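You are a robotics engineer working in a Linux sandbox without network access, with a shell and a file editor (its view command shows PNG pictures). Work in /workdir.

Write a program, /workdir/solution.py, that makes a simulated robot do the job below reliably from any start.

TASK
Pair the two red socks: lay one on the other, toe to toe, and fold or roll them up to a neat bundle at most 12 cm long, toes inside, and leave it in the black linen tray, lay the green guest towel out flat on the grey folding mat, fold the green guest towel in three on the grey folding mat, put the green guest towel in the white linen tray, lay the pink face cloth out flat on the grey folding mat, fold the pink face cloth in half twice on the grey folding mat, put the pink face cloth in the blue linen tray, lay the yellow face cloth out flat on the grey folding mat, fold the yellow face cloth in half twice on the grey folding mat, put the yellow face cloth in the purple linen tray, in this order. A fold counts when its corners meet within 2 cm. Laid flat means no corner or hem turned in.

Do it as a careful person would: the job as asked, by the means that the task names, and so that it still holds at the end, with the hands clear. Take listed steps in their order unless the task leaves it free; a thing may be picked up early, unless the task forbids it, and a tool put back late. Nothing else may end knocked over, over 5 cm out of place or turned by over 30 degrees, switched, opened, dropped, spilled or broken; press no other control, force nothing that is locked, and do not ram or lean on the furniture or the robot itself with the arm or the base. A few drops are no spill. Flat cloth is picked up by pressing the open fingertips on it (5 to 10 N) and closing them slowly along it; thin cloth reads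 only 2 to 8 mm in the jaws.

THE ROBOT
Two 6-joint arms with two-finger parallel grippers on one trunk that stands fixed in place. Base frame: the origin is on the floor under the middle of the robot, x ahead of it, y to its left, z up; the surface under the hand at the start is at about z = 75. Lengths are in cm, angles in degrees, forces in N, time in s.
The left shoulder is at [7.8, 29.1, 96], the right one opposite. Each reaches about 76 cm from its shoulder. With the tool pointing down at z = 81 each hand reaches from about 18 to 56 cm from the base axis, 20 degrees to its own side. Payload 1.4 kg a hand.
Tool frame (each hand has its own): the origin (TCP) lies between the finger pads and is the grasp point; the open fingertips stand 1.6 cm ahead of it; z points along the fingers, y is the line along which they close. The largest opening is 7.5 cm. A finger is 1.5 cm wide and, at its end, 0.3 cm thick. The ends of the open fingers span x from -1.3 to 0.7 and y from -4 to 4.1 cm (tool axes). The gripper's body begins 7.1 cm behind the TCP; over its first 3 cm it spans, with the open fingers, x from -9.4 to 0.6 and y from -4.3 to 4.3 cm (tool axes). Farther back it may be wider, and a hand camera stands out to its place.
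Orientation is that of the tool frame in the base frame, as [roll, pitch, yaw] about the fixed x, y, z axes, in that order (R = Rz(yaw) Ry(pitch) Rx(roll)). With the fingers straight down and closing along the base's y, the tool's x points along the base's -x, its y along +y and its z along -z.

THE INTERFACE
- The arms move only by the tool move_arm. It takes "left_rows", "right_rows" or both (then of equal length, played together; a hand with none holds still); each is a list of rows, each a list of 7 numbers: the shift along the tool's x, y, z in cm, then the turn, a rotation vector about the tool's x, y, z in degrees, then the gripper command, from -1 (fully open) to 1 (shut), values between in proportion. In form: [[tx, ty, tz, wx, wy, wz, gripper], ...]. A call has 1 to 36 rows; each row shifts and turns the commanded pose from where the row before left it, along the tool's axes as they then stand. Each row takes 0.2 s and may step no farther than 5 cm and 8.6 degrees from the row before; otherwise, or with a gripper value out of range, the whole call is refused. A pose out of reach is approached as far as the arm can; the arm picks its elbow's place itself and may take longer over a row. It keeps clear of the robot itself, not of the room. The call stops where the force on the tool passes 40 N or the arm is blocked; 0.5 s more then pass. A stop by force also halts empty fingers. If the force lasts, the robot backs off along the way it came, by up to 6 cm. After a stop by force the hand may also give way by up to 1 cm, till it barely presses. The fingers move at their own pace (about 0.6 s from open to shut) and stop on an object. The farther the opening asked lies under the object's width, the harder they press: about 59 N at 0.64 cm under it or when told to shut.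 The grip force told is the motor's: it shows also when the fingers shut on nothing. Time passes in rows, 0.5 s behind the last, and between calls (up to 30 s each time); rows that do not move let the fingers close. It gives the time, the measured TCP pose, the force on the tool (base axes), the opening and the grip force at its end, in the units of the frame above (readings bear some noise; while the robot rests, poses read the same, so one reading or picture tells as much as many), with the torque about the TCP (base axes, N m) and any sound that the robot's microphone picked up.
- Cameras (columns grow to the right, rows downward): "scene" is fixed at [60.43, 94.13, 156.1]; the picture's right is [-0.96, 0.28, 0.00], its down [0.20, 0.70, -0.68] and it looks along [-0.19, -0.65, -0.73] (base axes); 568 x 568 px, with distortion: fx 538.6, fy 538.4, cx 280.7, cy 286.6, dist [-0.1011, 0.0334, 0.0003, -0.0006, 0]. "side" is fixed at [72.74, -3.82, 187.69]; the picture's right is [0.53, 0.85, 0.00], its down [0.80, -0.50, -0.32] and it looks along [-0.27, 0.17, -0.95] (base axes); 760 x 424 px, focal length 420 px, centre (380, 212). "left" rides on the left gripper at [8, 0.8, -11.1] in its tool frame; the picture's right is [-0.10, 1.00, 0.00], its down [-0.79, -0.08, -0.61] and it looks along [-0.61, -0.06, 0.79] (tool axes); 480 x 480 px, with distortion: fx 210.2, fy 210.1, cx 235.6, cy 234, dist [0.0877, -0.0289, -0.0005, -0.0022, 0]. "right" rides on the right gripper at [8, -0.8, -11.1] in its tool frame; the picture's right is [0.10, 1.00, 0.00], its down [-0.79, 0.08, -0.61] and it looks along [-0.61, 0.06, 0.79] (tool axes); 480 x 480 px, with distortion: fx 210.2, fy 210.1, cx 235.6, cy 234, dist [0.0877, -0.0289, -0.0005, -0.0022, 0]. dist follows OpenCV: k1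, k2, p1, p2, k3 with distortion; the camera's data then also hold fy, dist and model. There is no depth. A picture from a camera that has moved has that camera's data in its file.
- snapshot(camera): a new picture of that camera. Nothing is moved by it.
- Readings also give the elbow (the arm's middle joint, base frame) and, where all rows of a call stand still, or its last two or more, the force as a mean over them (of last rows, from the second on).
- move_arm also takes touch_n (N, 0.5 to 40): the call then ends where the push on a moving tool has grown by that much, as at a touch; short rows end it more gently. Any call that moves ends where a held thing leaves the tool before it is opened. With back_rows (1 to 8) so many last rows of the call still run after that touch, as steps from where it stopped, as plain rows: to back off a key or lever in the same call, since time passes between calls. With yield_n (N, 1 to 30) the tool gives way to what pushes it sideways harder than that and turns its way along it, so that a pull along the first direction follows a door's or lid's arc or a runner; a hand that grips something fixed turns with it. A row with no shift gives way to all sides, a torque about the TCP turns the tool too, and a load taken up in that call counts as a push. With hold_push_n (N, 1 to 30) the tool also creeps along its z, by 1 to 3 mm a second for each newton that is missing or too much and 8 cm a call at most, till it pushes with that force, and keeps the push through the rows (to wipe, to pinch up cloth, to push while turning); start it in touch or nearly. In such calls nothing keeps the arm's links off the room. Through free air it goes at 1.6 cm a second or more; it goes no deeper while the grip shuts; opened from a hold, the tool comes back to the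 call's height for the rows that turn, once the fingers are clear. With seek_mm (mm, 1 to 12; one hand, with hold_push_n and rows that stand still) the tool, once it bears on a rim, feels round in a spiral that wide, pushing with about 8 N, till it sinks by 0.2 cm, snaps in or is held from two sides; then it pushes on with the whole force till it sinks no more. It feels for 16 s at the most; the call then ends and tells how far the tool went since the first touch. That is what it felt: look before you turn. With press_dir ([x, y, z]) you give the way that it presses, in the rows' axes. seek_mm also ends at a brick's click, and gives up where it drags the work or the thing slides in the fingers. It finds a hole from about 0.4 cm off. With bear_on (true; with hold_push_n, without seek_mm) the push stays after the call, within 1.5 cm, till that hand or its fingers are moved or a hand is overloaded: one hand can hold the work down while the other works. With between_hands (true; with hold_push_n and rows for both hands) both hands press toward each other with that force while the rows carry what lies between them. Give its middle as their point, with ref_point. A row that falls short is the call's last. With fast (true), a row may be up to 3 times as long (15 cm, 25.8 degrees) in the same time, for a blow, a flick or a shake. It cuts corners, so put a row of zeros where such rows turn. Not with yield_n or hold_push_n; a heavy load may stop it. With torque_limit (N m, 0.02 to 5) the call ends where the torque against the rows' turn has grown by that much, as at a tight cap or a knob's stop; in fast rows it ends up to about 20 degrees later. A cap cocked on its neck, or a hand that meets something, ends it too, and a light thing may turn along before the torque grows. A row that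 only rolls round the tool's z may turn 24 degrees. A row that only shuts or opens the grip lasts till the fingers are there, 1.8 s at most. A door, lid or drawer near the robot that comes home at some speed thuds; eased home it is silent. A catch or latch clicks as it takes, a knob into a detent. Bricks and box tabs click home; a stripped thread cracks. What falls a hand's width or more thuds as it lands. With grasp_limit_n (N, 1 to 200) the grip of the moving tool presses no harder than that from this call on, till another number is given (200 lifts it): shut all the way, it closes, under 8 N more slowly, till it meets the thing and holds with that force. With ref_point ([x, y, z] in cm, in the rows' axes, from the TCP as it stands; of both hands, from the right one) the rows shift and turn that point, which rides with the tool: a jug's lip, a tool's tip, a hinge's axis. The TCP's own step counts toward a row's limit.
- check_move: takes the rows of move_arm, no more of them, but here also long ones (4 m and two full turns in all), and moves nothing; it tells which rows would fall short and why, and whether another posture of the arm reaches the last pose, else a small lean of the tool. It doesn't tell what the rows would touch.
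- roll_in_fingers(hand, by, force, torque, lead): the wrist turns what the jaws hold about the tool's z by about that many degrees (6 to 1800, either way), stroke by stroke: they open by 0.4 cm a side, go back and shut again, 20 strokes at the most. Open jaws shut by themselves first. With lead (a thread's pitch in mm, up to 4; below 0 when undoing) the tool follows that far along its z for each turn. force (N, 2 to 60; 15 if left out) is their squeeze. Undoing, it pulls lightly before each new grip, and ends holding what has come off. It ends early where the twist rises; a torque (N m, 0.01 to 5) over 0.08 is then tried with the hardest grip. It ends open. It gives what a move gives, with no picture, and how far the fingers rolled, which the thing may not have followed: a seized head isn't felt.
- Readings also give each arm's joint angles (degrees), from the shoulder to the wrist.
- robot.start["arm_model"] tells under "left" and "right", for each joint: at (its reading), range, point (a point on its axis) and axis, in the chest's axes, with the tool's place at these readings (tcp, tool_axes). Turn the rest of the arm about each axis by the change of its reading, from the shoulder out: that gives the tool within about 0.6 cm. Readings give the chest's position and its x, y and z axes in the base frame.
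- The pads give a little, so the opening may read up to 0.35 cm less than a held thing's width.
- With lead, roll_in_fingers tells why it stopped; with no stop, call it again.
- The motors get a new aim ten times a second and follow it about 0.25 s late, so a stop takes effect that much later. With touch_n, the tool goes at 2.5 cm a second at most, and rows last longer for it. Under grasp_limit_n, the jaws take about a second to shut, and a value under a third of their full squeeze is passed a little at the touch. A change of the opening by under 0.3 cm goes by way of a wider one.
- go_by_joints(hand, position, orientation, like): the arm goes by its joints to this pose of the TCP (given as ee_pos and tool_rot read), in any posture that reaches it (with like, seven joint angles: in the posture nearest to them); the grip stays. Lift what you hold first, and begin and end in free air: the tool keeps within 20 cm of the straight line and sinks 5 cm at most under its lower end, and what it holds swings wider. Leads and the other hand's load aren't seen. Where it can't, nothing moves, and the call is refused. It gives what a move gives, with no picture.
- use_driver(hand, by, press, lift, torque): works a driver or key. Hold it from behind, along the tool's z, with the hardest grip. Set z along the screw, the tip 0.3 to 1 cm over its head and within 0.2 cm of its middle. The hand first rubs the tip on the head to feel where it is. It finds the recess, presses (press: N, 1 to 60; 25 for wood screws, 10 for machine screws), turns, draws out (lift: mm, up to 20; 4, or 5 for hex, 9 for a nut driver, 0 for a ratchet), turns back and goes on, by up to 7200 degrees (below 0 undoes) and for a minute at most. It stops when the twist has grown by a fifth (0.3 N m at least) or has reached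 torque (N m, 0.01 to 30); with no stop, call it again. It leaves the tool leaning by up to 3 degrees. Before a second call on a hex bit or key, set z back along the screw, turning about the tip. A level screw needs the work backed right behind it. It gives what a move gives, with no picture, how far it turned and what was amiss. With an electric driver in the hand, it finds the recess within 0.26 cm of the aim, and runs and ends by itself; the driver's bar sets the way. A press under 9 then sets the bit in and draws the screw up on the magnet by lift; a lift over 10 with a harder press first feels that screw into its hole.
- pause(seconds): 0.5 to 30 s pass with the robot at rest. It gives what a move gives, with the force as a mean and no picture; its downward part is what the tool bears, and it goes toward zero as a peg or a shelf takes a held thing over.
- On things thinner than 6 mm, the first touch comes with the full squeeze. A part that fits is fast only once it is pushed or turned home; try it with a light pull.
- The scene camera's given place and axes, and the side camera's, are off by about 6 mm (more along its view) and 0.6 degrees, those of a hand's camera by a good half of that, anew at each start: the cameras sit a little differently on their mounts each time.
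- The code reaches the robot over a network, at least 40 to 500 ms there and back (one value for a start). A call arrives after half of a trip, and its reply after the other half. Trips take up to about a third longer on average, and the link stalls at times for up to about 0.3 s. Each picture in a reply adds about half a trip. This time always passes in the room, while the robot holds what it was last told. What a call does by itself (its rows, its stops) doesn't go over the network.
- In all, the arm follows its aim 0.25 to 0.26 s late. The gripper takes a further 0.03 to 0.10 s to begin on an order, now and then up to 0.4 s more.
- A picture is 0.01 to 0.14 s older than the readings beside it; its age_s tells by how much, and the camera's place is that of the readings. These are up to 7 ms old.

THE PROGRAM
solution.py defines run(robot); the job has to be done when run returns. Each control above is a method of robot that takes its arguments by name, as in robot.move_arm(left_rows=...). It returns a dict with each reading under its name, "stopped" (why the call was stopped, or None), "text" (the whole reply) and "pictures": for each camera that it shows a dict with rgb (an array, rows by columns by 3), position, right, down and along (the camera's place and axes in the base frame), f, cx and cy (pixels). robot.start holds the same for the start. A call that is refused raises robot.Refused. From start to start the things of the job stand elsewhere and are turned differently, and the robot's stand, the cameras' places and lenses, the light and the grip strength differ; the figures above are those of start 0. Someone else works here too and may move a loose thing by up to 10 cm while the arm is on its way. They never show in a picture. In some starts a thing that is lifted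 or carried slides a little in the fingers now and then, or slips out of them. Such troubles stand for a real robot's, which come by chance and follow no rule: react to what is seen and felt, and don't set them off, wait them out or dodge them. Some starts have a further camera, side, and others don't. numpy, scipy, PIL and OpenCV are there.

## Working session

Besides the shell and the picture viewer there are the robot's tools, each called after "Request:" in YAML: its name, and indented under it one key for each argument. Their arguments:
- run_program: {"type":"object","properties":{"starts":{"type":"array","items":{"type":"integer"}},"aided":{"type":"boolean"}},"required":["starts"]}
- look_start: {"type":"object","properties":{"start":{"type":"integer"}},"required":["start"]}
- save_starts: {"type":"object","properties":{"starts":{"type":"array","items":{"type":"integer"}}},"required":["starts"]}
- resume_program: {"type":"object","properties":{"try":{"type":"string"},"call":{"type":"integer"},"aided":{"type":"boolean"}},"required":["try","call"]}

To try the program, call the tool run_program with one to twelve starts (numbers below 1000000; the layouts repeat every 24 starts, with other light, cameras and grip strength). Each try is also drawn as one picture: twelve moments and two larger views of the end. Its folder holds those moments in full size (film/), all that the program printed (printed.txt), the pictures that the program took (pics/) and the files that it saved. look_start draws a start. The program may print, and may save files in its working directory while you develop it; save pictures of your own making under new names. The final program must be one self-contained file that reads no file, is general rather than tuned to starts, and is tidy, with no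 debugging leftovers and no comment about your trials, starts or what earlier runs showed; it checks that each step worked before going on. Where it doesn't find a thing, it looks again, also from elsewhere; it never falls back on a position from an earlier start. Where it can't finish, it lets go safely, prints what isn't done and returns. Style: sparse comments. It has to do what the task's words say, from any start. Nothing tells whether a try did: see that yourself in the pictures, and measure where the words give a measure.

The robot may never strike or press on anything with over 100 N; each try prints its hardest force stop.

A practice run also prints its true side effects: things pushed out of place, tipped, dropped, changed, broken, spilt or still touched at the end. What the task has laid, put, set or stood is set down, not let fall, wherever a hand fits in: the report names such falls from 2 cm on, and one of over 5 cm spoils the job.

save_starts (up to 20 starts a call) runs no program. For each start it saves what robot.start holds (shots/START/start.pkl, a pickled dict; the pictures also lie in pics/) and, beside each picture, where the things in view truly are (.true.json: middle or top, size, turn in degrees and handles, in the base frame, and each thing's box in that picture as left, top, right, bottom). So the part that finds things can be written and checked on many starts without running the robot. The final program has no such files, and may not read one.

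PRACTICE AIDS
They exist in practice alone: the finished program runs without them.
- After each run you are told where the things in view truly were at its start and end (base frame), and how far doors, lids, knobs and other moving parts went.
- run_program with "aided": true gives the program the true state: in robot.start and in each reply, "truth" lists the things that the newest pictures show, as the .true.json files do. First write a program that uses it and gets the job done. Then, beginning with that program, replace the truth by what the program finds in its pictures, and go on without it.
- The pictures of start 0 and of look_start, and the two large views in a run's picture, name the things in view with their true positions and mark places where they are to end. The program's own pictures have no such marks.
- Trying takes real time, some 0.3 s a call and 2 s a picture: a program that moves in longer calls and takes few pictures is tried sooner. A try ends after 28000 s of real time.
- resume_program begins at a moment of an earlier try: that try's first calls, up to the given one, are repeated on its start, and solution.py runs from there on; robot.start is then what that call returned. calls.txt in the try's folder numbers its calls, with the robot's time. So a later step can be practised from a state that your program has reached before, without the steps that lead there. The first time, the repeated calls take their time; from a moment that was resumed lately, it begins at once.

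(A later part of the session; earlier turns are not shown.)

```bash
cd /workdir; cat src/f_hands.py src/g_cloth.py
```

```text
# ---------------------------------------------------------------- handling cloth

HOVER = 4.0
EMPTY_GAP = 0.09
FINGER_EDGES = np.array([(0.7, 0.3, 0), (-1.3, 0.3, 0), (0.7, 1.1, -2.7), (-2.6, 1.1, -2.7)])  # at its tip and at a rim's height
TRAY_SIZES = {"black": (16.0, 16.0), "white": (30.0, 17.2), "blue": (15.8, 15.8), "purple": (15.8, 15.8)}


def spaced(points, step=7.0):
    """The polyline after its first point, with no leg longer than `step`."""
    return [p for a, b in zip(points, points[1:]) for p in np.linspace(a, b, math.ceil(norm(b - a) / step + 1e-6) + 1)[1:]]


def cheapest(plans):
    return min(plans, key=lambda plan: plan[0])


class Spot:
    """Where to pinch: one finger lands on `point`, on so many layers, the other `opening` farther toward the heading
    `out`, which may be missed by `give` degrees. The cloth there is to go to `ends`, turned by `turn`, and flipped if
    `over`. The outer finger dips by `dip` degrees, to get under the cloth's edge."""

    def __init__(self, point, out, give, opening, layers=1, dip=4.0, ends=None, turn=0.0, over=False):
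        self.point, self.out, self.give, self.opening, self.dip = point, out, give, opening, dip
        self.ends, self.turn, self.over = point if ends is None else ends, turn, over
        self.gap, self.drop = opening / math.cos(math.radians(dip)), opening / 2 * math.tan(math.radians(dip))
        self.height = max(self.drop, 0.45 * layers - 0.1 - self.drop)

    def spin(self, out):
        """How far a hand that closed along `out` has to turn."""
        return self.turn - (out - self.out) * (2 if self.over else 1)

    def choices(self, hand, crowding):
        """Fingertip places, axes, costs and closing headings."""
        off, side, lean = (a.ravel() for a in np.meshgrid(
            np.linspace(-self.give, self.give, 2 * math.ceil(self.give / 12) + 1), (90, -90),
            (0, 7, -7, 14, -14, 21, -21, 27, 32, 37, 41)))
        out = self.out + off
        yaw, ways = out + side, np.c_[np.cos(np.radians(out)), np.sin(np.radians(out))]
        tips, Rs = raised(self.point + ways * self.opening / 2, MAT_Z + self.height), tipped(-ways, self.dip) @ tool_frame(yaw, lean)
        fingers = np.concatenate([(FINGER_EDGES + (0, self.gap / 2, 0)) * (1, s, 1) for s in (1, -1)])
        twist = wrap(yaw - heading(self.point - arm_base(hand)))
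        later = twist + self.spin(out) + heading(self.point - arm_base(hand)) - heading(self.ends - arm_base(hand))
        cost = (0.5 * (off / max(self.give, 12)) ** 2 + (lean / 35) ** 2 + (twist / 200) ** 2
                + (np.maximum(np.abs(later) - 95, 0) / 40) ** 2 + crowding((tips[:, None] + fingers @ Rs.swapaxes(1, 2))[..., :2]))
        return tips, Rs, cost, out


class Grip:
    """How a hand takes hold of a spot."""

    def __init__(self, spot, tip, axes, out):
        self.spot, self.tip, self.axes, self.out = spot, tip, axes, out
        self.ends, self.yaw = spot.ends, heading(-perp(axes[:2, 1]))

    def turned(self, share):
        """Upright axes after that share of the turn that the spot asks for."""
        return tool_frame(self.yaw + share * self.spot.spin(self.out))


class Hands(Rig):
    """Looks at cloth and trays, pinches cloth and lets it go."""

    def __init__(self, robot):
        super().__init__(robot)
        self.trays = {colour: Tray(colour, size) for colour, size in TRAY_SIZES.items()}
        self.looks, self.other_cloth, self.missed, self.doubts = {h: 0 for h in HANDS}, [], [], 0

    def on_mat(self, x, y):
        return self.world.x[:2] + toward(self.world.x[2]) * x + toward(self.world.x[2] + 90) * y

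    def overhang(self, pts):
        rel = (pts - self.world.x[:2]) @ rot([0, 0, self.world.x[2]])[:2, :2]
        return (np.abs(rel) - np.array(MAT_SIZE) / 2).max(-1)

    def found_trays(self):
        return [tray for tray in self.trays.values() if tray.centre is not None]

    def tray_room(self, pts):
        return np.min([np.full(pts.shape[:-1], 99.0)] + [tray.beyond(pts) for tray in self.found_trays()], 0)

    def crowding(self, fingers):
        """The cost of putting fingers down, for many sets of points on them."""
        room = self.tray_room(fingers)
        cost = BLOCKED * ((room.min(1) < 0.6) & (room.max(1) > -1.1))
        for patch in self.other_cloth:
            cost = cost + 8.0 * (patch.at(fingers, cv2.dilate(patch.value, np.ones((5, 5)))) > 0.3).any(1)
        return cost

    # looking

    def get_bearings(self):
        """Finds the mat, which the cameras are set by, and the trays."""
        pictures = self.robot.start["pictures"]
        if self.world.find_mat([self.mask_arms(View("scene", pictures["scene"]))]) < 0.25:
            self.travel({})
            pictures = {name: self.robot.snapshot(camera=name)["pictures"][name] for name in ("scene",) + HANDS}
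            if self.world.find_mat([self.mask_arms(View(*item)) for item in pictures.items()]) < 0.12:
                raise Failed("can't find the grey folding mat")
        views = [self.view_of(name, pictures[name], tips=name in HANDS) for name in ("scene",) + HANDS]
        for tray in self.trays.values():
            self.spot_tray(tray, views[:1])

    def viewpoint(self, pts):
        """The hand and pose that show these places best."""
        yaw, lean, z = (a.ravel() for a in np.meshgrid(np.arange(-150, 151, 15.0), (0, 6, 12, 19, 27, 36), (104, 101, 97)))
        Rs, ahead = tool_frame(yaw, lean), np.c_[np.cos(np.radians(yaw)), np.sin(np.radians(yaw))]
        camera = Rs @ vec(8, 0, -11.1 - TIP)
        near, far = ((z - TIP + camera[:, 2] - MAT_Z) * np.tan(np.radians(lean + a)) for a in (-7, 28))
        across = ahead[:, ::-1] * [-1, 1]
        u, v = ahead @ pts.T, across @ pts.T
        place = (ahead * (u.max(1) + u.min(1) - near - far)[:, None] + across * (v.max(1) + v.min(1))[:, None]) / 2
        tips = np.c_[place - camera[:, :2], z - TIP]
        cost = 0.25 * np.maximum(np.ptp(u, axis=1) - (far - near), 0) + (lean / 20) ** 2 + (104 - z) / 20
        options = []
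        for h in HANDS:
            turn = np.degrees(np.arccos(np.clip(((Rs * self.aim(h)[1]).sum((1, 2)) - 1) / 2, -1, 1)))
            effort = turn / 300 + np.linalg.norm(tips - self.aim(h)[0], axis=1) / 120
            total, chosen = self.choose({h: (tips, Rs, cost + effort)})
            options.append((total, h, tip_pose(tips[chosen[h]], Rs[chosen[h]])))
        return min(options, key=lambda o: o[0])[1:]

    def view_over(self, pts):
        hand, pose = self.viewpoint(pts)
        self.travel({hand: pose})
        self.looks[hand] += 1
        return self.look(hand, tips=self.looks[hand] < 3 and self.gap(hand) > 7.3)

    def sweep(self):
        """Ever more views of the table: the fixed camera's, then those of the hands from above."""
        views = [self.look("scene")]
        yield views
        for shift in ((0, 0), (26, 18), (26, -18), (0, -34), (0, 42), (30, 40)):
            views.append(self.view_over(rectangle(self.on_mat(*shift), 0, (26, 36))))
            yield views

    def spot_tray(self, tray, views):
        score, *place = tray.locate(views, self.on_mat(12, 25), 42)
        if score > 0.2:
            tray.centre, tray.yaw = place
        return score > 0.2

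    def find_tray(self, colour):
        tray, views = self.trays[colour], self.sweep()
        while True:
            for _ in range(2 * (tray.centre is not None)):
                before, view = tray.centre, self.view_over(tray.corners(3))
                seen = tray.update([view])
                self.robot.keep("tray", [view]); self.robot.say("tray", colour, seen, tray.centre, tray.yaw, self.robot.tray_error(tray))  #DEV
                if not seen:
                    break
                if norm(tray.centre - before) < 5:
                    return tray
            if not any(self.spot_tray(tray, more) for more in views):
                raise Failed(f"can't find the {colour} linen tray")

    def search(self, colour):
        """Pieces of that colour anywhere on the table."""
        middle = self.on_mat(8, 8)
        for views in self.sweep():
            found = [o for o in Patch(views, colour, middle, 58, CLOTH_Z + 1, 0.5).outlines(20)
                     if 12 < o.centre[0] < 82 and o.centre[1] < middle[1] + 52]
            if found:
                return found
        raise Failed(f"can't find anything {colour}")

    def survey(self, colour, around=None, z=CLOTH_Z):
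        """Whole outlines of the pieces of that colour, looked for first around the given places."""
        for attempt in range(3):
            if around is None or attempt:
                found = self.search(colour)
                around = np.concatenate([o.pts for o in found if o.area > 0.3 * found[0].area])
            views, centre, focus = [], (around.max(0) + around.min(0)) / 2, around
            for _ in range(3):
                views.append(self.view_over(focus))
                found = Patch(views, colour, centre, 40, z).outlines()
                found = [o for o in found if o.area > 0.25 * found[0].area and o.distance(around).min() < 20]
                hidden = [o.hidden for o in found if len(o.hidden) > 3]
                if not hidden:
                    break
                focus = np.concatenate([h + d for h in hidden for d in rectangle(vec(0, 0), 0, (10, 10))])
            if found:
                self.other_cloth = [Patch(views, c, centre, 40, CLOTH_Z, 0.5) for c in CLOTH_COLOURS if c != colour]
                for tray in self.found_trays():
                    if tray.beyond(found[0].pts).min() < 8:
                        tray.update(views, 0.4)
                self.robot.keep(colour, views, found)  #DEV
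                return found
        raise Failed(f"can't get a look at anything {colour}")

    # pinching

    def misses(self, point):
        return sum(norm(point - p) < 4.5 for p in self.missed)

    def plan_pinch(self, spots):
        """The cost, and each hand's grip."""
        choices = {h: spot.choices(h, self.crowding) for h, spot in spots.items()}
        cost, chosen = self.choose({h: c[:3] for h, c in choices.items()}, rise=HOVER)
        return cost, {h: Grip(spots[h], choices[h][0][i], choices[h][1][i], choices[h][3][i]) for h, i in chosen.items()}

    def reach_down(self, outline, grips, hover):
        """Sets the open fingers down after a close look at each spot. False if the cloth has moved or they are stopped."""
        if self.travel({h: tip_pose(g.tip + hover * UP, g.axes) for h, g in grips.items()}):
            self.missed += [g.spot.point for g in grips.values()]
            return False
        downs, patch = {}, outline.patch
        for h, g in grips.items():
            close = Patch([self.look(h, own=False)], patch.colour, g.tip[:2], 8, patch.z)
            shift, off = patch.shift_to(close, g.tip[:2])
            self.robot.keep("close", close.views); self.robot.say("close", h, shift, off, "yaw/lean", g.yaw, math.degrees(math.acos(min(1, -g.axes[2, 2]))))  #DEV
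            if off > 0.15 or norm(shift) > 2.7:
                shift, self.doubts = 0 * shift, self.doubts + 1
                if self.doubts < 3:
                    return False
            self.command[h], g.ends = self.reading(h), g.spot.ends + shift * g.spot.over
            downs[h] = [(*tip_pose(g.tip + at(shift, hover * t), g.axes), jaws(g.spot.gap)) for t in (0.75, 0.47, 0.2, 0)]
        self.doubts = 0
        if self.play(downs):
            self.missed += [g.spot.point for g in grips.values()]
            self.let_go(grips)
            return False
        self.robot.say("down", *[x for h in grips for x in (self.tip(h), self.force(h))])  #DEV
        return True

    def bear_down(self, tracks, push, **options):
        """Plays tracks that press on the cloth, and notes where that has left the hands."""
        why = self.play(tracks, hold_push_n=push, **options)
        for h in tracks:
            p = self.reading(h)[0]
            self.command[h] = at((p + self.command[h][0]) / 2, p[2] - 0.4), self.command[h][1]
        return why

    def pinch(self, outline, grips, hover=HOVER):
        """Takes the grips; the outer finger sweeps the edge up against the inner one. False, with open hands, if missed."""
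        if not self.reach_down(outline, grips, hover):
            return False
        tracks, shares = {}, np.r_[0, 0, 0, 0, np.linspace(0.2, 1, 5), 1, 1, 1]
        for h, g in grips.items():
            (p, R), grip = self.aim(h), self.grip[h]
            anchor = self.robot.vary("anchor", 0.0, 0.6, 1.0, 1.3) if g.spot.dip > 6 else self.robot.vary("anchor1", 0.0, 0.8) * (g.spot.dip > 0)
            sweep = at(-toward(g.out) * anchor * g.spot.opening / 2, -g.spot.drop)
            tracks[h] = [(p + sweep * a, R, grip + (SHUT - grip) * b) for a, b in zip(shares[1:], shares)]
        why = self.bear_down(tracks, self.robot.vary("push", 4.0, 7.0), grasp_limit_n=self.robot.vary("squeeze", 8.0, 14.0))
        for h, g in grips.items():
            g.tip = self.tip(h)
        self.robot.pinched(grips)  #DEV
        if not why and self.holding(grips):
            self.missed = []
            return True
        self.missed += [g.spot.point for h, g in grips.items() if why or not self.holding([h])]
        self.let_go(grips)
        return False

    def stroke(self, outline, point, shift, layers, push, across=None, opening=2.0):
        """Presses both fingertips on the top layer and slides it by `shift`."""
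        across = perp(unit(shift)) if across is None else across
        spot = Spot(point - across * opening / 2, heading(across), 24, opening, layers, 0.0)
        cost, grips = cheapest([self.plan_pinch({h: spot}) for h in HANDS])
        if cost < BLOCKED and self.reach_down(outline, grips, HOVER + 1):
            steps = np.r_[0, 0, np.linspace(0, 1, 2 + math.ceil(norm(shift) / 0.4)), 1]
            self.bear_down({h: [(self.aim(h)[0] + at(shift, 0) * t, self.aim(h)[1], self.grip[h]) for t in steps] for h in grips}, push)
            self.robot.say("stroked", *[x for h in grips for x in (self.tip(h), self.force(h))])  #DEV
            self.let_go(grips, 0.0)

    def holding(self, hands):
        return all(self.grip[h] > 0.9 and self.gap(h) > EMPTY_GAP for h in hands)

    def let_go(self, hands, opening=3.0, away=None, rise=5.0):
        """Opens the fingers, draws each hand `away` level with the cloth, and lifts it."""
        paths, grips = {}, {}
        for h in hands:
            (p, R), shift = self.aim(h), away[h] if away else vec(0, 0)
            paths[h] = [(p + TIP * R[:, 2] + at(shift * a, rise * b), R) for a, b in ((0.5, 0), (1, 0.06), (1, 0.3), (1, 0.65), (1, 1))]
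            grips[h] = min(self.grip[h], jaws(opening + self.gap(h) * (self.grip[h] > 0.9)))
        ways = self.route(paths)[1]
        self.play({h: [(*pose, grips[h]) for pose in [self.aim(h)] * 2 + ways[h]] for h in hands}, onward=2)

    def stand_down(self):
        """Sets down whatever is still held and takes the hands out of the way."""
        for h in HANDS:
            if self.holding([h]):
                tip, place = self.tip(h), self.on_mat(0, 12 * SIDE[h])
                way = [tip, at(tip, max(tip[2], CRUISE_Z)), at(place, CRUISE_Z), at(place, MAT_Z + 3)]
                way = way if self.overhang(tip[:2]) > 0 else [tip, at(tip, MAT_Z + 3)]
                self.go(self.route({h: [(p, self.aim(h)[1]) for p in spaced(way)]})[1], 2.0, onward=4)
            if self.grip[h] > 0.9 or self.tip(h)[2] < CRUISE_Z - 5:
                self.let_go([h], 7.0)
        self.travel({})
# ---------------------------------------------------------------- laying out

CORNER_BITE = 3.0  # from a corner's tip to the inner finger


class Linen:
    def __init__(self, colour, kind, size, tray):
        self.colour, self.name, self.size, self.tray = colour, f"{colour} {kind}", size, tray
        self.diagonal = math.hypot(*size)


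class Spreader(Hands):
    """Opens crumpled cloth and lays it flat on the mat."""

    def corner_spot(self, corner, give, **more):
        bite = CORNER_BITE + 0.8 * self.misses(corner.point)
        return Spot(corner.point - bite * toward(corner.out), corner.out, give, bite + 0.6, **more)

    def pair_spots(self, left, right):
        """Spots for two corners, with the turn that brings each to point outward when the cloth is laid."""
        spots, turn = {}, wrap(self.world.x[2] + 90 - heading(left.point - right.point))
        for h, c in zip(HANDS, (left, right)):
            out = wrap(SIDE[h] * (c.out + turn) - 90) + 90
            twist = SIDE[h] * ((125 if out > 60 else -55) - out)
            spots[h] = self.corner_spot(c, 40, ends=self.on_mat(0, 12 * SIDE[h]), turn=turn + twist)
        return spots

    def any_hold(self, outline, bound_for=None):
        """Grips for one hand wherever the piece can be reached."""
        inner = outline.cells[::max(1, len(outline.cells) // 40)]
        spots = [Spot(p, heading(p - outline.centre), 90, 4.5, 2, 0.0) for p in inner[outline.distance(inner) > 1.0]]
        hands = [h for h in HANDS if bound_for is None or norm(bound_for - arm_base(h)) < 62] or HANDS
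        plans = [(*self.plan_pinch({h: s}), s.point) for s in spots for h in hands]
        cost, grips, _ = min(plans, key=lambda p: p[0] + 3 * self.misses(p[2]) - norm(p[2] - outline.centre) / 10,
                             default=(BLOCKED, None, None))
        if cost >= BLOCKED:
            raise Failed(f"can't reach the {outline.patch.colour} cloth")
        return grips

    def next_hold(self, linen, outline, expected, spent, pairs):
        """The grips, for one hand or two, that promise to open the cloth most; `spent` places were just held together."""
        (long, short), options = linen.size, []
        rated = [(c, c.chance(expected) * 0.5 ** self.misses(c.point)) for c in outline.corners()]
        self.robot.oracle(linen, rated, expected)  #DEV
        for i, (a, chance) in enumerate(rated):
            worth = 0.12 * chance + 0.001 * norm(a.point - outline.centre) * 0.5 ** self.misses(a.point)
            options += [(worth, {h: self.corner_spot(a, 60)}) for h in HANDS]
            for b, its_chance in rated[:i * pairs]:
                d = norm(a.point - b.point)
                on_edge = outline.distance(np.linspace(a.point, b.point, 12)).max() < 2.5
                worth = 0.3 if d > long + 1.5 else 1.0 if d > long - 4 and on_edge else 0.45 if d > short + 1.5 else 0.35
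                if long > short + 5 and d < short + 1.5:
                    worth = 0.05 if on_edge and d > short - 4 else 0.2
                if all(any(norm(c.point - p) < 4 for p in spent) for c in (a, b)):
                    worth *= 0.3
                if d > 12:
                    options += [(worth * chance * its_chance, self.pair_spots(*pair)) for pair in ((a, b), (b, a))]
        best = (0.003, None)
        for worth, spots in sorted(options, key=lambda o: -o[0]):
            if worth <= best[0]:
                break
            cost, grips = self.plan_pinch(spots)
            if len(spots) == 2:
                cost += (wrap(heading(spots["left"].point - spots["right"].point) - 90) / 70) ** 2
            if cost < BLOCKED:
                best = max(best, (worth / (1 + 0.08 * cost + (cost / 5) ** 4), grips), key=lambda o: o[0])
        return best[1] or self.any_hold(outline)

    def drape(self, grips, length, lanes=(0, -3, 3), ways=range(0, 360, 15)):
        """Lets cloth hang from one hand and lays it on the mat, trailing. Returns where its two ends should be."""
        (hand, grip), = grips.items()
        best = (1e9,)
        for way, share, x, y in itertools.product(ways, (1.0, 0.85, 0.7), lanes, (-8, -4, 0, 4, 8)):
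            half = toward(way) * share * (length - 2) / 2
            ends = self.on_mat(x, y) + np.array([-half, half])
            own = np.linalg.norm(ends - arm_base(hand), axis=1)
            both = np.linalg.norm(ends[np.argsort(-ends[:, 1])] - [arm_base(h) for h in HANDS], axis=1)
            beyond = np.r_[self.overhang(ends) + 1, own - 55, 24 - own, both - 52, 23 - ends[:, 0], 2 * (5 - self.tray_room(ends))]
            cost = (np.maximum(beyond, 0).sum() + 14 * (1 - share) + 3 * toward(way)[0] ** 2 + abs(x - lanes[0]) / 3
                    + norm(ends[0] - grip.tip[:2]) / 40)
            best = min(best, (cost, way, ends), key=lambda o: o[0])
        _, way, (tail, head) = best
        facing = heading(head - arm_base(hand)) + wrap(way + 90 - heading(head - arm_base(hand)), 180)
        top = at(tail - 2 * toward(way), MAT_Z + length - 1)
        up = spaced([grip.tip, grip.tip + 5 * UP, at(grip.tip + 0.2 * (top - grip.tip), MAT_Z + 18), top])
        down = spaced([top, at(head - 2 * toward(way), MAT_Z + 2.5), at(head, MAT_Z + 1.2)])
        twist = wrap(facing - heading(head - arm_base(hand))) - wrap(grip.yaw - heading(grip.tip[:2] - arm_base(hand)))
        frames = [tool_frame(heading(p[:2] - arm_base(hand)) + wrap(grip.yaw - heading(grip.tip[:2] - arm_base(hand))) + t * twist)
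                  for p, t in zip(up, np.linspace(0, 1, len(up)))]
        self.carry({hand: list(zip(up + down, frames + [tool_frame(facing)] * len(down)))}, 4.5)
        self.let_go(grips)
        return [head + 2 * toward(way), tail]

    def berth(self, span, depth):
        """Where on the mat to set down the middle between two hands that hold the near edge."""
        room = max(0.0, (MAT_SIZE[1] - span) / 2 - 3.7)
        x, y = (5.3 if span > 30 else 4.0) - depth / 2, np.clip(-self.world.x[1], -room, room)
        while y > -room - 1.7 and self.tray_room(self.on_mat(x, y + span / 2)) < 5.3:
            y -= 0.25
        return at(self.on_mat(x, y), MAT_Z + 0.9)

    def abreast(self, grips, middles, spans, shares=1):
        """Paths for two hands, by the points between them, their distance and the share of the turn made."""
        angle = heading(grips["left"].tip - grips["right"].tip)
        turn, (spans, shares) = wrap(self.world.x[2] + 90 - angle), (np.broadcast_to(a, len(middles)) for a in (spans, shares))
        return {h: [(m + at(toward(angle + t * turn), 0) * s * SIDE[h] / 2, grips[h].turned(t))
                    for m, s, t in zip(middles, spans, shares)] for h in HANDS}

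    def hoist(self, grips, top, span):
        """Lifts cloth with both hands till it hangs across the robot's front."""
        start = (grips["left"].tip + grips["right"].tip) / 2
        up = spaced([start, start + 4 * UP, at(start + 0.3 * (top - start), MAT_Z + 16), top], 6)
        self.carry(self.abreast(grips, up, span, np.linspace(0, 1, len(up))), 4.0)

    def spread(self, grips, width, depth):
        """Lifts cloth by two corners, draws it taut and lays it down trailing. Returns where those corners lie."""
        span, behind = norm(grips["left"].tip - grips["right"].tip) - 1.0, at(toward(self.world.x[2]), 0)
        top = self.berth(max(span, width - 4), depth) + behind * (depth + 0.5) + UP * (depth - 0.5)
        self.hoist(grips, top, span)
        if self.holding(HANDS):
            self.carry(self.abreast(grips, [top] * 3, np.linspace(span, math.hypot(width, depth) - 2, 4)[1:]), 1.0, touch_n=5.0)
            span = norm(self.tip("left") - self.tip("right")) - 0.8
        self.robot.say("taut", span, self.gap("left"), self.gap("right"))  #DEV
        span = min(span, MAT_SIZE[1] - 6.5)
        end = self.berth(max(span, width - 4), depth)
        self.carry(self.abreast(grips, [top] + spaced([top, end + 3 * behind + 1.5 * UP, end], 6), span))
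        held = [self.tip(h)[:2] + toward(self.world.x[2] + 125 * SIDE[h]) * 2 for h in HANDS if self.holding([h])]
        self.let_go(HANDS, 2.4, {h: toward(self.world.x[2] + 145 * SIDE[h]) * self.robot.vary("comb", 0.0, 2.6) for h in HANDS})
        return held

    def clear_mat(self):
        """Moves aside other linen that has strayed onto the mat. False if there is none."""
        for patch in self.other_cloth:
            for piece in patch.outlines(30):
                if (self.overhang(piece.cells) < -1).sum() * patch.cell ** 2 > 12:
                    piece = self.survey(patch.colour, piece.pts)[0]
                    place = min((self.on_mat(*p) for p in ((0, -34), (27, -20), (27, 6))), key=lambda p: norm(p - piece.centre))
                    grips = self.any_hold(piece, place)
                    self.robot.say("clear", patch.colour, piece.centre, place)  #DEV
                    if self.pinch(piece, grips):
                        (h, grip), = grips.items()
                        way = spaced([grip.tip, grip.tip + 24 * UP, at(place, MAT_Z + 24), at(place, MAT_Z + 5)])
                        self.carry({h: [(p, grip.turned(0)) for p in way]})
                        self.let_go(grips)
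                    return True
        return False

    def lies_flat(self, linen, outline, slack):
        quad = outline.quad()
        self.robot.note("flat", linen, outline)  #DEV
        return (outline.misfit(quad) < 0.98 + slack and off_square(quad, linen.size) < 1.5 + 2 * slack
                and self.overhang(quad).max() < 1.5)

    def lay_out(self, linen, afresh):
        """Brings the linen flat onto the mat, `afresh` even if it seems to lie so, and returns its outline."""
        expected, spent, two_handed, around = [], [], 0, self.world.mat(shrink=3) if afresh else None
        for turn in range(30):
            outline = self.survey(linen.colour, around)[0]
            around = outline.pts
            if turn % 4 < 2 and self.overhang(outline.centre) < 0 and self.clear_mat():
                continue
            if not afresh and self.lies_flat(linen, outline, np.interp(turn, (6, 24), (0, 0.5))):
                return outline
            self.robot.fresh()  #DEV
            grips = self.next_hold(linen, outline, expected, spent, two_handed < 4 + 4 * (outline.area > 0.88 * np.prod(linen.size)))
            self.robot.say("hold", *[x for h, g in grips.items() for x in (h, g.spot.point, g.out, g.spot.turn)])  #DEV
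            if self.pinch(outline, grips):
                two_handed, afresh, around = (two_handed + 1) * (len(grips) == 2), False, self.world.mat(shrink=3)
                expected = self.spread(grips, *linen.size) if two_handed else self.drape(grips, linen.diagonal)
                spent = expected if two_handed else []
        raise Failed(f"the {linen.name} won't lie flat")
```

```bash
cd /workdir; cat src/h_fold.py src/j_job.py src/dev.py src/x_dev.py
```

```text
# ---------------------------------------------------------------- folding and putting away

class Untidy(Exception):
    """The piece didn't come out as it should and has to be begun again."""

    def __init__(self, outline):
        self.outline = outline


def cheapest(plans):
    return min(plans, key=lambda plan: plan[0])


def arcs(grips, height, arc, count=9, tilt=0.0):
    """For each grip the way over to where it ends, `height` above the mat."""
    paths = {}
    for h, g in grips.items():
        way = at(g.ends, MAT_Z + height) - g.tip
        paths[h] = [(g.tip + way * (1 - math.cos(t)) / 2 + UP * arc * norm(way) / 2 * math.sin(t),
                     tipped(-unit(way[:2]), tilt * max(0.0, -math.cos(t))) @ g.turned(t / math.pi))
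                    for t in np.linspace(0, math.pi, count + 1)[1:]]
    return paths


class Folder(Spreader):
    """Folds linen and lays it into its tray."""

    def edge_spot(self, edge, out, layers, skew=0.0, give=12, **more):
        """A spot on a straight edge; thick edges need a deeper bite and a lower outer finger."""
        bite = self.robot.vary("bite", 1.9, 2.4) + 0.15 * (layers - 1) + 0.5 * self.misses(edge)
        return Spot(edge - bite * out, heading(out) + skew, give, bite + self.robot.vary("lip", 1.0, 1.6) + 0.15 * (layers - 1),
                    height=0.25 * layers - 0.05, dip=self.robot.vary("dip", 2.0, 5.0) + 2.5 * (layers - 1), **more)

    def plan_over(self, spots):
        """Cost and grips for turning these spots over, with either hand at each."""
        plans = []
        for hands in (HANDS, HANDS[::-1]):
            cost, grips = self.plan_pinch(dict(zip(hands, spots)))
            plans.append((cost if cost >= BLOCKED else cost + self.route(arcs(grips, 1.2, 0.6, 3))[0], grips))
        return cheapest(plans)

    def plan_fold(self, quad, k, share, layers=1, place=None, skew=30):
        """Cost, grips and outward heading for folding side k over by that share of the depth.
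        Two hands take its corners, or one hand the `place` along it."""
        (a, b, c, d), out, plans = np.roll(quad, -k, 0), outward(quad)[k], []
        for inset in (2.2, 3.5, 5.0):
            spots, t = [], inset / norm(b - a)
            for t, aslant in ((t, -skew), (1 - t, skew)) if place is None else ((place, 0),):
                edge, goal = a + t * (b - a), d + t * (c - d)
                spot = self.edge_spot(edge, out, layers, aslant, 12 + abs(aslant) / 2, turn=-2 * aslant, over=True)
                spot.ends = edge + share * (goal - edge) + (edge - spot.point)
                spots.append(spot)
            cost, grips = self.plan_over(spots)
            plans.append((cost + 1.5 * (inset - 2.2), grips, out))
            if not BLOCKED < cost < 2.5 * BLOCKED:
                break
        return cheapest(plans)

    def turn_over(self, outline, grips, height, arc, tilt=0.0, away=0.0):
        if not self.pinch(outline, grips):
            return False
        paths = arcs(grips, height, arc, tilt=tilt)
        self.carry(paths, 2.5)
        self.robot.say("over", *[x for h in grips for x in (self.tip(h) - paths[h][-1][0], self.force(h), self.gap(h))]); self.robot.extra_look(grips)  #DEV
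        self.let_go(grips, away=away * unit(sum(g.ends - g.tip[:2] for g in grips.values())))
        return True

    def inspect(self, linen, around, size, layers, stage):
        """The piece's outline, if it is a neat rectangle of that size."""
        outline = self.survey(linen.colour, around, CLOTH_Z + 0.25 * (layers - 1))[0]
        quad = outline.quad()
        neat = outline.misfit(quad) < 1.2 + self.slack and off_square(quad, size) < 1.8 + self.slack
        neat = self.robot.note(stage, linen, outline, neat, size=size)  #DEV
        if not neat:
            raise Untidy(outline)
        return outline

    def fold(self, linen, outline, plan, layers, sizes, stage):
        """Makes the fold that `plan` finds for the piece's corners. Returns the outline and the way the crease faces."""
        self.robot.fresh()  #DEV
        for _ in range(4):
            cost, grips, crease = plan(outline.quad())
            self.robot.planned(stage, linen, outline, cost, grips, crease)  #DEV
            if cost >= BLOCKED:
                break
            if self.turn_over(outline, grips, self.robot.vary("end", 0.7, 1.3) + 0.25 * layers[1], self.robot.vary("arc", 0.55, 0.8),
                              self.robot.vary("tilt", 0, 25), self.robot.vary("away", 0, 2)):
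                return self.inspect(linen, outline.pts, sizes[1], layers[1], stage), crease
            outline = self.inspect(linen, outline.pts, sizes[0], layers[0], "again")
        raise Untidy(outline)

    def fold_in_four(self, linen, outline):
        """Returns the outline, its size and layers, and the sides to lift it by."""
        whole, half, quarter = (np.divide(linen.size, parts) for parts in ((1, 1), (1, 2), (2, 2)))

        def first(quad):
            plans = [self.plan_fold(quad, k, 1.0, skew=self.robot.vary("skew", 10, 30)) for k in range(4)]
            return min(plans, key=lambda plan: plan[0] - plan[2][0])

        def second(quad):
            ks, place = [(side_facing(quad, crease) + k) % 4 for k in (1, 3)], self.robot.vary("place", 0.5, 0.62)
            plans = [self.plan_fold(quad, k, 1.0, 2, t) for k, t in zip(ks, (place, 1 - place))]
            return min(plans, key=lambda plan: plan[0] + unit(arm_base("left") - quad.mean(0)) @ plan[2])

        outline, crease = self.fold(linen, outline, first, (1, 2), (whole, half), "half")
        outline, spine = self.fold(linen, outline, second, (2, 4), (half, quarter), "quarter")
        self.robot.fresh()  #DEV
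        return outline, quarter, 4, [self.robot.vary("by", spine, spine, -spine, crease, names=("spine", "spine", "open", "crease"))]

    def plan_swing(self, quad, k, far):
        """Cost and grips for taking side k by its corners and laying it down as the far or the near side."""
        (a, b), out, goal = np.roll(quad, -k, 0)[:2], outward(quad)[k], self.berth(21, 26, far)[:2]
        turn, inset = wrap(self.world.x[2] + 180 * (not far) - heading(out)), 2.2 * unit(b - a)
        return (*self.plan_pinch({h: self.edge_spot(edge, out, 2, skew, 30, ends=goal + (0, 10 * SIDE[h]), turn=turn)
                                  for h, edge, skew in zip(HANDS[::-1] if far else HANDS, (a + inset, b - inset), (-20, 20))}), far)

    def swing_round(self, linen, outline, crease, size):
        """Lifts a part-folded piece by its crease and lays it down with the crease across the robot's front."""
        self.robot.fresh()  #DEV
        for _ in range(4):
            quad = outline.quad()
            cost, grips, far = min((self.plan_swing(quad, side_facing(quad, crease), far) for far in (False, True)),
                                   key=lambda plan: plan[0] + 3 * plan[2])
            self.robot.planned("swing", linen, outline, cost, grips, toward(180 * (not far)))  #DEV
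            if cost >= BLOCKED:
                break
            if self.pinch(outline, grips):
                self.spread(grips, size[1], size[0], False, far)
                return self.inspect(linen, self.world.mat(shrink=4), size, 2, "swing"), toward(self.world.x[2] + 180 * (not far))
            outline = self.inspect(linen, outline.pts, size, 2, "again")
        raise Untidy(outline)

    def fold_in_three(self, linen, outline):
        whole, part, third = (np.multiply(linen.size, (share, 1)) for share in (1, 2 / 3, 1 / 3))

        def first(quad):
            return cheapest([self.plan_fold(quad, k, 0.655) for k in np.argsort(sides(quad))[:2]])

        def second(quad):
            return self.plan_fold(quad, side_facing(quad, -crease), 1.0, skew=self.robot.vary("skew", 10, 30) if crease[0] < 0 else 30)

        outline, crease = self.fold(linen, outline, first, (1, 2), (whole, part), "part")
        outline, crease = self.swing_round(linen, outline, crease, part)
        outline, crease = self.fold(linen, outline, second, (2, 3), (part, third), "third")
        self.robot.fresh()  #DEV
        return outline, third, 3, [perp(crease), -perp(crease)]

    def plan_stow(self, quad, handles, layers, tray):
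        """Cost, grips and the heading along which to lay the piece into the tray, and how much of it hangs."""
        plans = []
        for k, side in itertools.product([side_facing(quad, way) for way in handles], range(4)):
            (a, b, c, d), out, way = np.roll(quad, -k, 0), outward(quad)[k], tray.yaw + 90 * side
            depth = norm(c + d - a - b) / 2
            if tray.size[side % 2] < max(tray.size):
                continue
            shortest = wrap(way - heading(out))
            for h, turn in itertools.product(HANDS, (shortest, shortest - math.copysign(360, shortest))):
                spot = self.edge_spot((a + b) / 2, out, layers, turn=turn)
                bite = norm((a + b) / 2 - spot.point)
                spot.ends = tray.centre + toward(way) * (depth / 2 - bite + 0.5)
                if abs(turn) < 230 and norm(spot.ends - arm_base(h)) < 70:
                    cost, grips = self.plan_pinch({h: spot})
                    R, hang = grips[h].turned(1), depth - bite
                    cost += 2 * self.route({h: [(at(spot.ends - toward(way) * hang, MAT_Z + hang + 5), R),
                                                (at(spot.ends, MAT_Z + 1.5), R)]})[0]
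                    plans.append((cost + abs(turn) / 180, grips, way, hang))
        return cheapest(plans + [(99.0, None, 0.0, 0.0)])

    def moved_tray(self, hand, tray):
        """How far the tray has been moved and turned, judged from the hand that hovers over it and the fixed camera."""
        centre, yaw = tray.centre, tray.yaw
        views = [self.look(hand), self.look("scene")]
        seen = tray.update(views)
        self.robot.keep("recheck", views); self.robot.say("recheck", seen, tray.centre - centre, self.robot.tray_error(tray))  #DEV
        if not seen or norm(tray.centre - centre) < 2.5:
            tray.centre, tray.yaw = centre, yaw
        return tray.centre - centre, wrap(tray.yaw - yaw, 90)

    def lay_in(self, grips, tray, way, hang, layers):
        """Peels the piece off the mat, carries it hanging and lays it into the tray, trailing."""
        (h, grip), = grips.items()
        back, top = at(toward(grip.out + 180), 0), MAT_Z + hang + 5.5
        drag, ends = self.robot.vary("drag", 0.0, 1.0) + hang / 25, grip.ends - tray.centre
        up = [grip.tip + (0.85 * back + UP) * hang * t for t in (0.3, 0.6, 0.9)]
        over = spaced([up[-1], at(up[-1], top), at(grip.ends - toward(way) * (hang + drag - 1), top)])
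        shares = np.r_[[0] * len(up), np.linspace(0, 1, len(over))]
        self.carry({h: [(p, grip.turned(t)) for p, t in zip(up + over, shares)]}, 3.5)
        _, turn = self.moved_tray(h, tray)
        ahead, R = at(toward(way + turn), 0), rot([0, 0, turn]) @ grip.turned(1)
        end = at(tray.centre, MAT_Z + 0.6 + 0.25 * layers) + rot([0, 0, turn]) @ at(ends, 0)
        run, fall = ahead * (hang + drag - 1), UP * (hang - 1)
        down = [at(end - run, top)] + [end - run * (1 - t - 0.3 * t * (1 - t)) + fall * (1 - t + 0.3 * t * (1 - t))
                                       for t in np.linspace(0, 1, 6)]
        self.carry({h: [(p, R) for p in down]}, 2.0)
        self.robot.say("in", self.tip(h) - end, self.force(h), self.gap(h)); self.robot.extra_look(grips)  #DEV
        self.let_go(grips, 2.0)

    def stow(self, linen, outline, size, layers, handles):
        tray = self.find_tray(linen.tray)
        for _ in range(4):
            cost, grips, way, hang = self.plan_stow(outline.quad(), handles, layers, tray)
            if cost >= BLOCKED:
                cost, grips, way, hang = self.plan_stow(outline.quad(), handles + [-w for w in handles], layers, tray)
            self.robot.planned("stow", linen, outline, cost, grips, toward(way))  #DEV
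            if cost >= 2 * BLOCKED:
                raise Failed(f"can't bring the {linen.name} to the {linen.tray} linen tray")
            if self.pinch(outline, grips):
                self.lay_in(grips, tray, way, hang, layers)
                outline = self.inspect(linen, tray.corners(), size, layers, "stowed")
                if tray.beyond(outline.pts).max() < 0.5 + self.slack:
                    return
                break
            outline = self.inspect(linen, outline.pts, size, layers, "again")
        raise Untidy(outline)

    def do_linen(self, linen):
        outline = None
        for self.slack in (0.0, 0.0, 0.3, 0.6, 1.0):
            outline = self.lay_out(linen, outline)
            try:
                fold = self.fold_in_three if linen.size[0] > linen.size[1] else self.fold_in_four
                return self.stow(linen, *fold(linen, outline))
            except Untidy as untidy:
                outline = untidy.outline
        raise Failed(f"the {linen.name} won't fold neatly")
# ---------------------------------------------------------------- the job

LINENS = (Linen("green", "guest towel", (39.3, 25.2), "white"), Linen("pink", "face cloth", (24.5, 24.5), "blue"),
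          Linen("yellow", "face cloth", (24.5, 24.5), "purple"))


def run(robot):
    valet = Valet(robot)
    steps = [("pairing the red socks and leaving them in the black tray", valet.do_socks)]
    steps += [(f"folding the {linen.name} and putting it in the {linen.tray} tray", functools.partial(valet.do_linen, linen))
              for linen in LINENS]
    try:
        valet.get_bearings()
        while steps:
            steps[0][1]()
            steps.pop(0)
    except (Failed, robot.Refused) as trouble:
        print(f"Stopped: {trouble}. Not done: {'; '.join(name for name, _ in steps)}.")
    valet.stand_down()
import os, pickle, time, json, traceback
class TimeUp(BaseException): pass
TRAYNAME={'black':'linen sock','white':'linen towel','blue':'linen pink','purple':'linen yellow'}
def plain(v):
    if isinstance(v,np.ndarray): return np.round(v,2).tolist()
    if isinstance(v,(np.floating,float)): return round(float(v),3)
    if isinstance(v,(np.integer,np.bool_)): return v.item()
    if isinstance(v,dict): return {k:plain(x) for k,x in v.items()}
    if isinstance(v,(list,tuple)): return [plain(x) for x in v]
    return v
def fold_error(stage,C,quad):
    """oracle: how far corners that should meet are apart"""
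    C=C[:,:2]; D=np.linalg.norm(C[:,None]-C,axis=-1)
    if stage=='half': return min(max(D[0,1],D[2,3]),max(D[1,2],D[0,3]))
    if stage=='quarter': return D.max()
    if stage=='third': return np.linalg.norm(quad[:,None]-C,axis=-1).min(1).max()
    pairs=[(0,1),(2,3)] if D[0,1]+D[2,3]<D[1,2]+D[0,3] and abs(D[0,1]-25)<4 else [(1,2),(3,0)]
    d=np.sort(np.linalg.norm(C[:,None]-quad,axis=-1).min(1)); return max(d[1],abs(d[2]-13),abs(d[3]-13))
class Tap:
    """dev only: records every call"""
    def __init__(self, robot, cap=1e9):
        self.r=robot; self.start=robot.start; self.Refused=robot.Refused; self.t0=time.time(); self.time=robot.start.get('time_s',0); self.cap=cap
        self.f=open('log.pkl','wb'); self.out=open('say.txt','w'); self.n=0; self.P={}; self.V={}; self.plan={}
        self.no=int(os.getcwd().split('start')[-1].split('_')[0]); self.T={}; self.take(robot.start); self.k=0; self.rng=np.random.default_rng(self.no+int(self.t0)%1000*1000)
        self.use_oracle=False
    def take(self,r):
        k=0
        for t in r.get('truth',[]):
            n=t['name']
            if n=='red sock': n+=str(k); k+=1
            self.T[n]=t
    def __getattr__(self, name):
        def call(**kw):
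            if time.time()-self.t0>self.cap: raise TimeUp()
            r=getattr(self.r,name)(**kw); self.n+=1
            self.take(r)
            if 'time_s' in r: self.time=r['time_s']
            pickle.dump((name,kw,{k:v for k,v in r.items() if k!='pictures'},time.time()-self.t0),self.f); self.f.flush()
            if name=='move_arm':
                w=[l for l in r['text'].split('\n') if not l.startswith(('time_s','left_','right_','chest','left joints allow','right joints allow','stops so far')) and 'changed by as much' not in l]
                if w: self.say('   !',' | '.join(w).replace(', approached as far as the arm can','')[:200])
            return r
        return call
    def say(self,*a):
        f=lambda x:np.round(x,2 if np.size(x)==1 else 1).tolist() if isinstance(x,(np.ndarray,float,np.floating)) else x
        print('[#%d %.0f/%.0f]'%(self.n,self.time,time.time()-self.t0),*[str(f(x)).replace(', ',',') for x in a],file=self.out,flush=True)
    def off(self):
        return at(self.rig.world.x[:2]-np.array(self.T['grey folding mat']['top'][:2]),0)
    def true(self,name,key='own_corners'):
        return np.array(self.T[name][key])+self.off() if name in self.T and 'grey folding mat' in self.T else None
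    def tray_error(self,tray):
        t=self.true(TRAYNAME[tray.colour],'top')
        return None if t is None else tray.centre-t[:2]
    def keep(self,tag,views,found=(),**more):
        self.k+=1; os.makedirs('v',exist_ok=True)
        vs=[]
        for view in views:
            d={k:v for k,v in view.__dict__.items() if k not in('ch','free')}; d['free']=np.packbits(view.free>0.5); d['cast']=self.rig.world.cast.get(view.name); vs.append(d)
        pickle.dump(dict(views=vs,mat=self.rig.world.x[:3].copy(),T=dict(self.T),n=self.n,pts=[o.pts for o in found],z=found[0].patch.z if found else 75.7,**more),open('v/%03d_%s.pkl'%(self.k,tag),'wb'))
    def extra_look(self,hands,cam=None):
        if self.P.get('extra'):
            for h in ([cam] if cam else hands): self.keep('extra',[self.rig.look(h,own=False)])
    def vary(self,name,*options,names=None):
        if name in self.P: return self.P[name]
        if name not in self.V:
            i=self.rng.integers(len(options)); self.V[name]=(i,names[i] if names else options[i])
        return options[self.V[name][0]]
    def fresh(self,*names):
        self.V={k:v for k,v in self.V.items() if names and k not in names}
    def result(self,**kw):
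        kw.update(k=self.k,no=self.no,n=self.n,t=self.time,V={k:v[1] for k,v in self.V.items()})
        print(json.dumps(plain(kw)),file=open('res.jsonl','a'))
    def oracle(self,linen,rated,known):
        C=self.true(linen.name)
        if C is None: return self.say('   cand',[round(p,2) for c,p in rated if p>0.15])
        pickle.dump((self.k,linen.colour,known),open('known.pkl','ab'))
        d=[np.linalg.norm(C[:,:2]-c.point,axis=1).min() for c,_ in rated]
        self.say('   cand',[(round(p,2),round(float(x),1)) for (c,p),x in zip(rated,d) if p>0.15 or x<2])
    def pinched(self,grips):
        f=self.rig; self.say('shut',*[x for h in grips for x in (f.tip(h),f.force(h),f.gap(h),f.now[h+'_gripper_force'])])
        for h,g in grips.items():
            self.result(what='pinch',hand=h,gap=f.gap(h),tip=g.tip,point=g.spot.point,out=g.out,opening=g.spot.opening,dip=g.spot.dip,height=g.spot.height,over=g.spot.over,lean=math.degrees(math.acos(min(1,-g.axes[2,2]))))
    def planned(self,stage,linen,outline,cost,grips,way):
        self.say('PLAN',stage,cost,list(grips or ()),way,{k:v[1] for k,v in self.V.items()})
        self.plan=dict(q0=outline.quad(),C0=self.true(linen.name),way=way,cost=cost,k0=self.k,grips={h:(g.spot.point,g.spot.ends,g.out) for h,g in (grips or {}).items()})
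    def note(self,stage,linen,outline,verdict=None,**more):
        q=outline.quad(); C=self.true(linen.name); err=None; t=self.T.get(linen.name,{})
        if C is not None and stage not in('flat','again'):
            err=fold_error({'swing':'part','stowed':'third' if linen.colour=='green' else 'quarter'}.get(stage,stage),C,q)
        self.say('NOTE',stage,verdict,sides(q),'misfit',outline.misfit(q),'off',off_square(q,more.get('size',linen.size)),'err',err,t.get('lies_open'),t.get('top_z'),C)
        tray=self.rig.trays[linen.tray]
        self.result(what=stage,name=linen.name,C=C,quad=q,misfit=outline.misfit(q),err=err,verdict=verdict,open=t.get('lies_open'),top=t.get('top_z'),
                    tray=(tray.centre,tray.yaw),**(self.plan if stage!='flat' else {}),**more)
        if self.use_oracle and err is not None: return err<self.use_oracle or stage=='stowed'
        return verdict
    def socks(self,stage,outline):
        T=None
        if 'red sock1' in self.T: T=np.array([np.r_[self.true('red sock%d'%k),[self.true('red sock%d'%k,'neck')]] for k in (0,1)])
        self.say('SOCKS',stage,outline.area,outline.length(),None if T is None else np.linalg.norm(T[0]-T[1],axis=1))
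        self.result(what='sock'+stage,T=T,area=outline.area,length=outline.length(),centre=outline.centre)
def run(robot):
    tap=Tap(robot,CAP); f=Valet(tap); tap.rig=f; tap.use_oracle=ORACLE; tap.P.update(FIXED)
    k=tap.no%3 if ROTATE else 0
    try:
        f.get_bearings()
        tap.say('trays',*[x for t in f.found_trays() for x in (t.colour,t.centre,tap.tray_error(t))])
        for name,job in [('socks',f.do_socks)]+[(L.name,lambda L=L:f.do_linen(L)) for L in LINENS[k:]+LINENS[:k]]:
            try: tap.say('JOB',name); job(); tap.say('DONE',name)
            except Exception:
                tap.say('FAILED',traceback.format_exc()[-600:]); f.stand_down()
        f.stand_down(); tap.say('END')
    except (Exception,TimeUp): tap.say('ABORT',traceback.format_exc()[-300:])
CAP=3600; ORACLE=4.0; ROTATE=True; FIXED=dict(extra=1)
```

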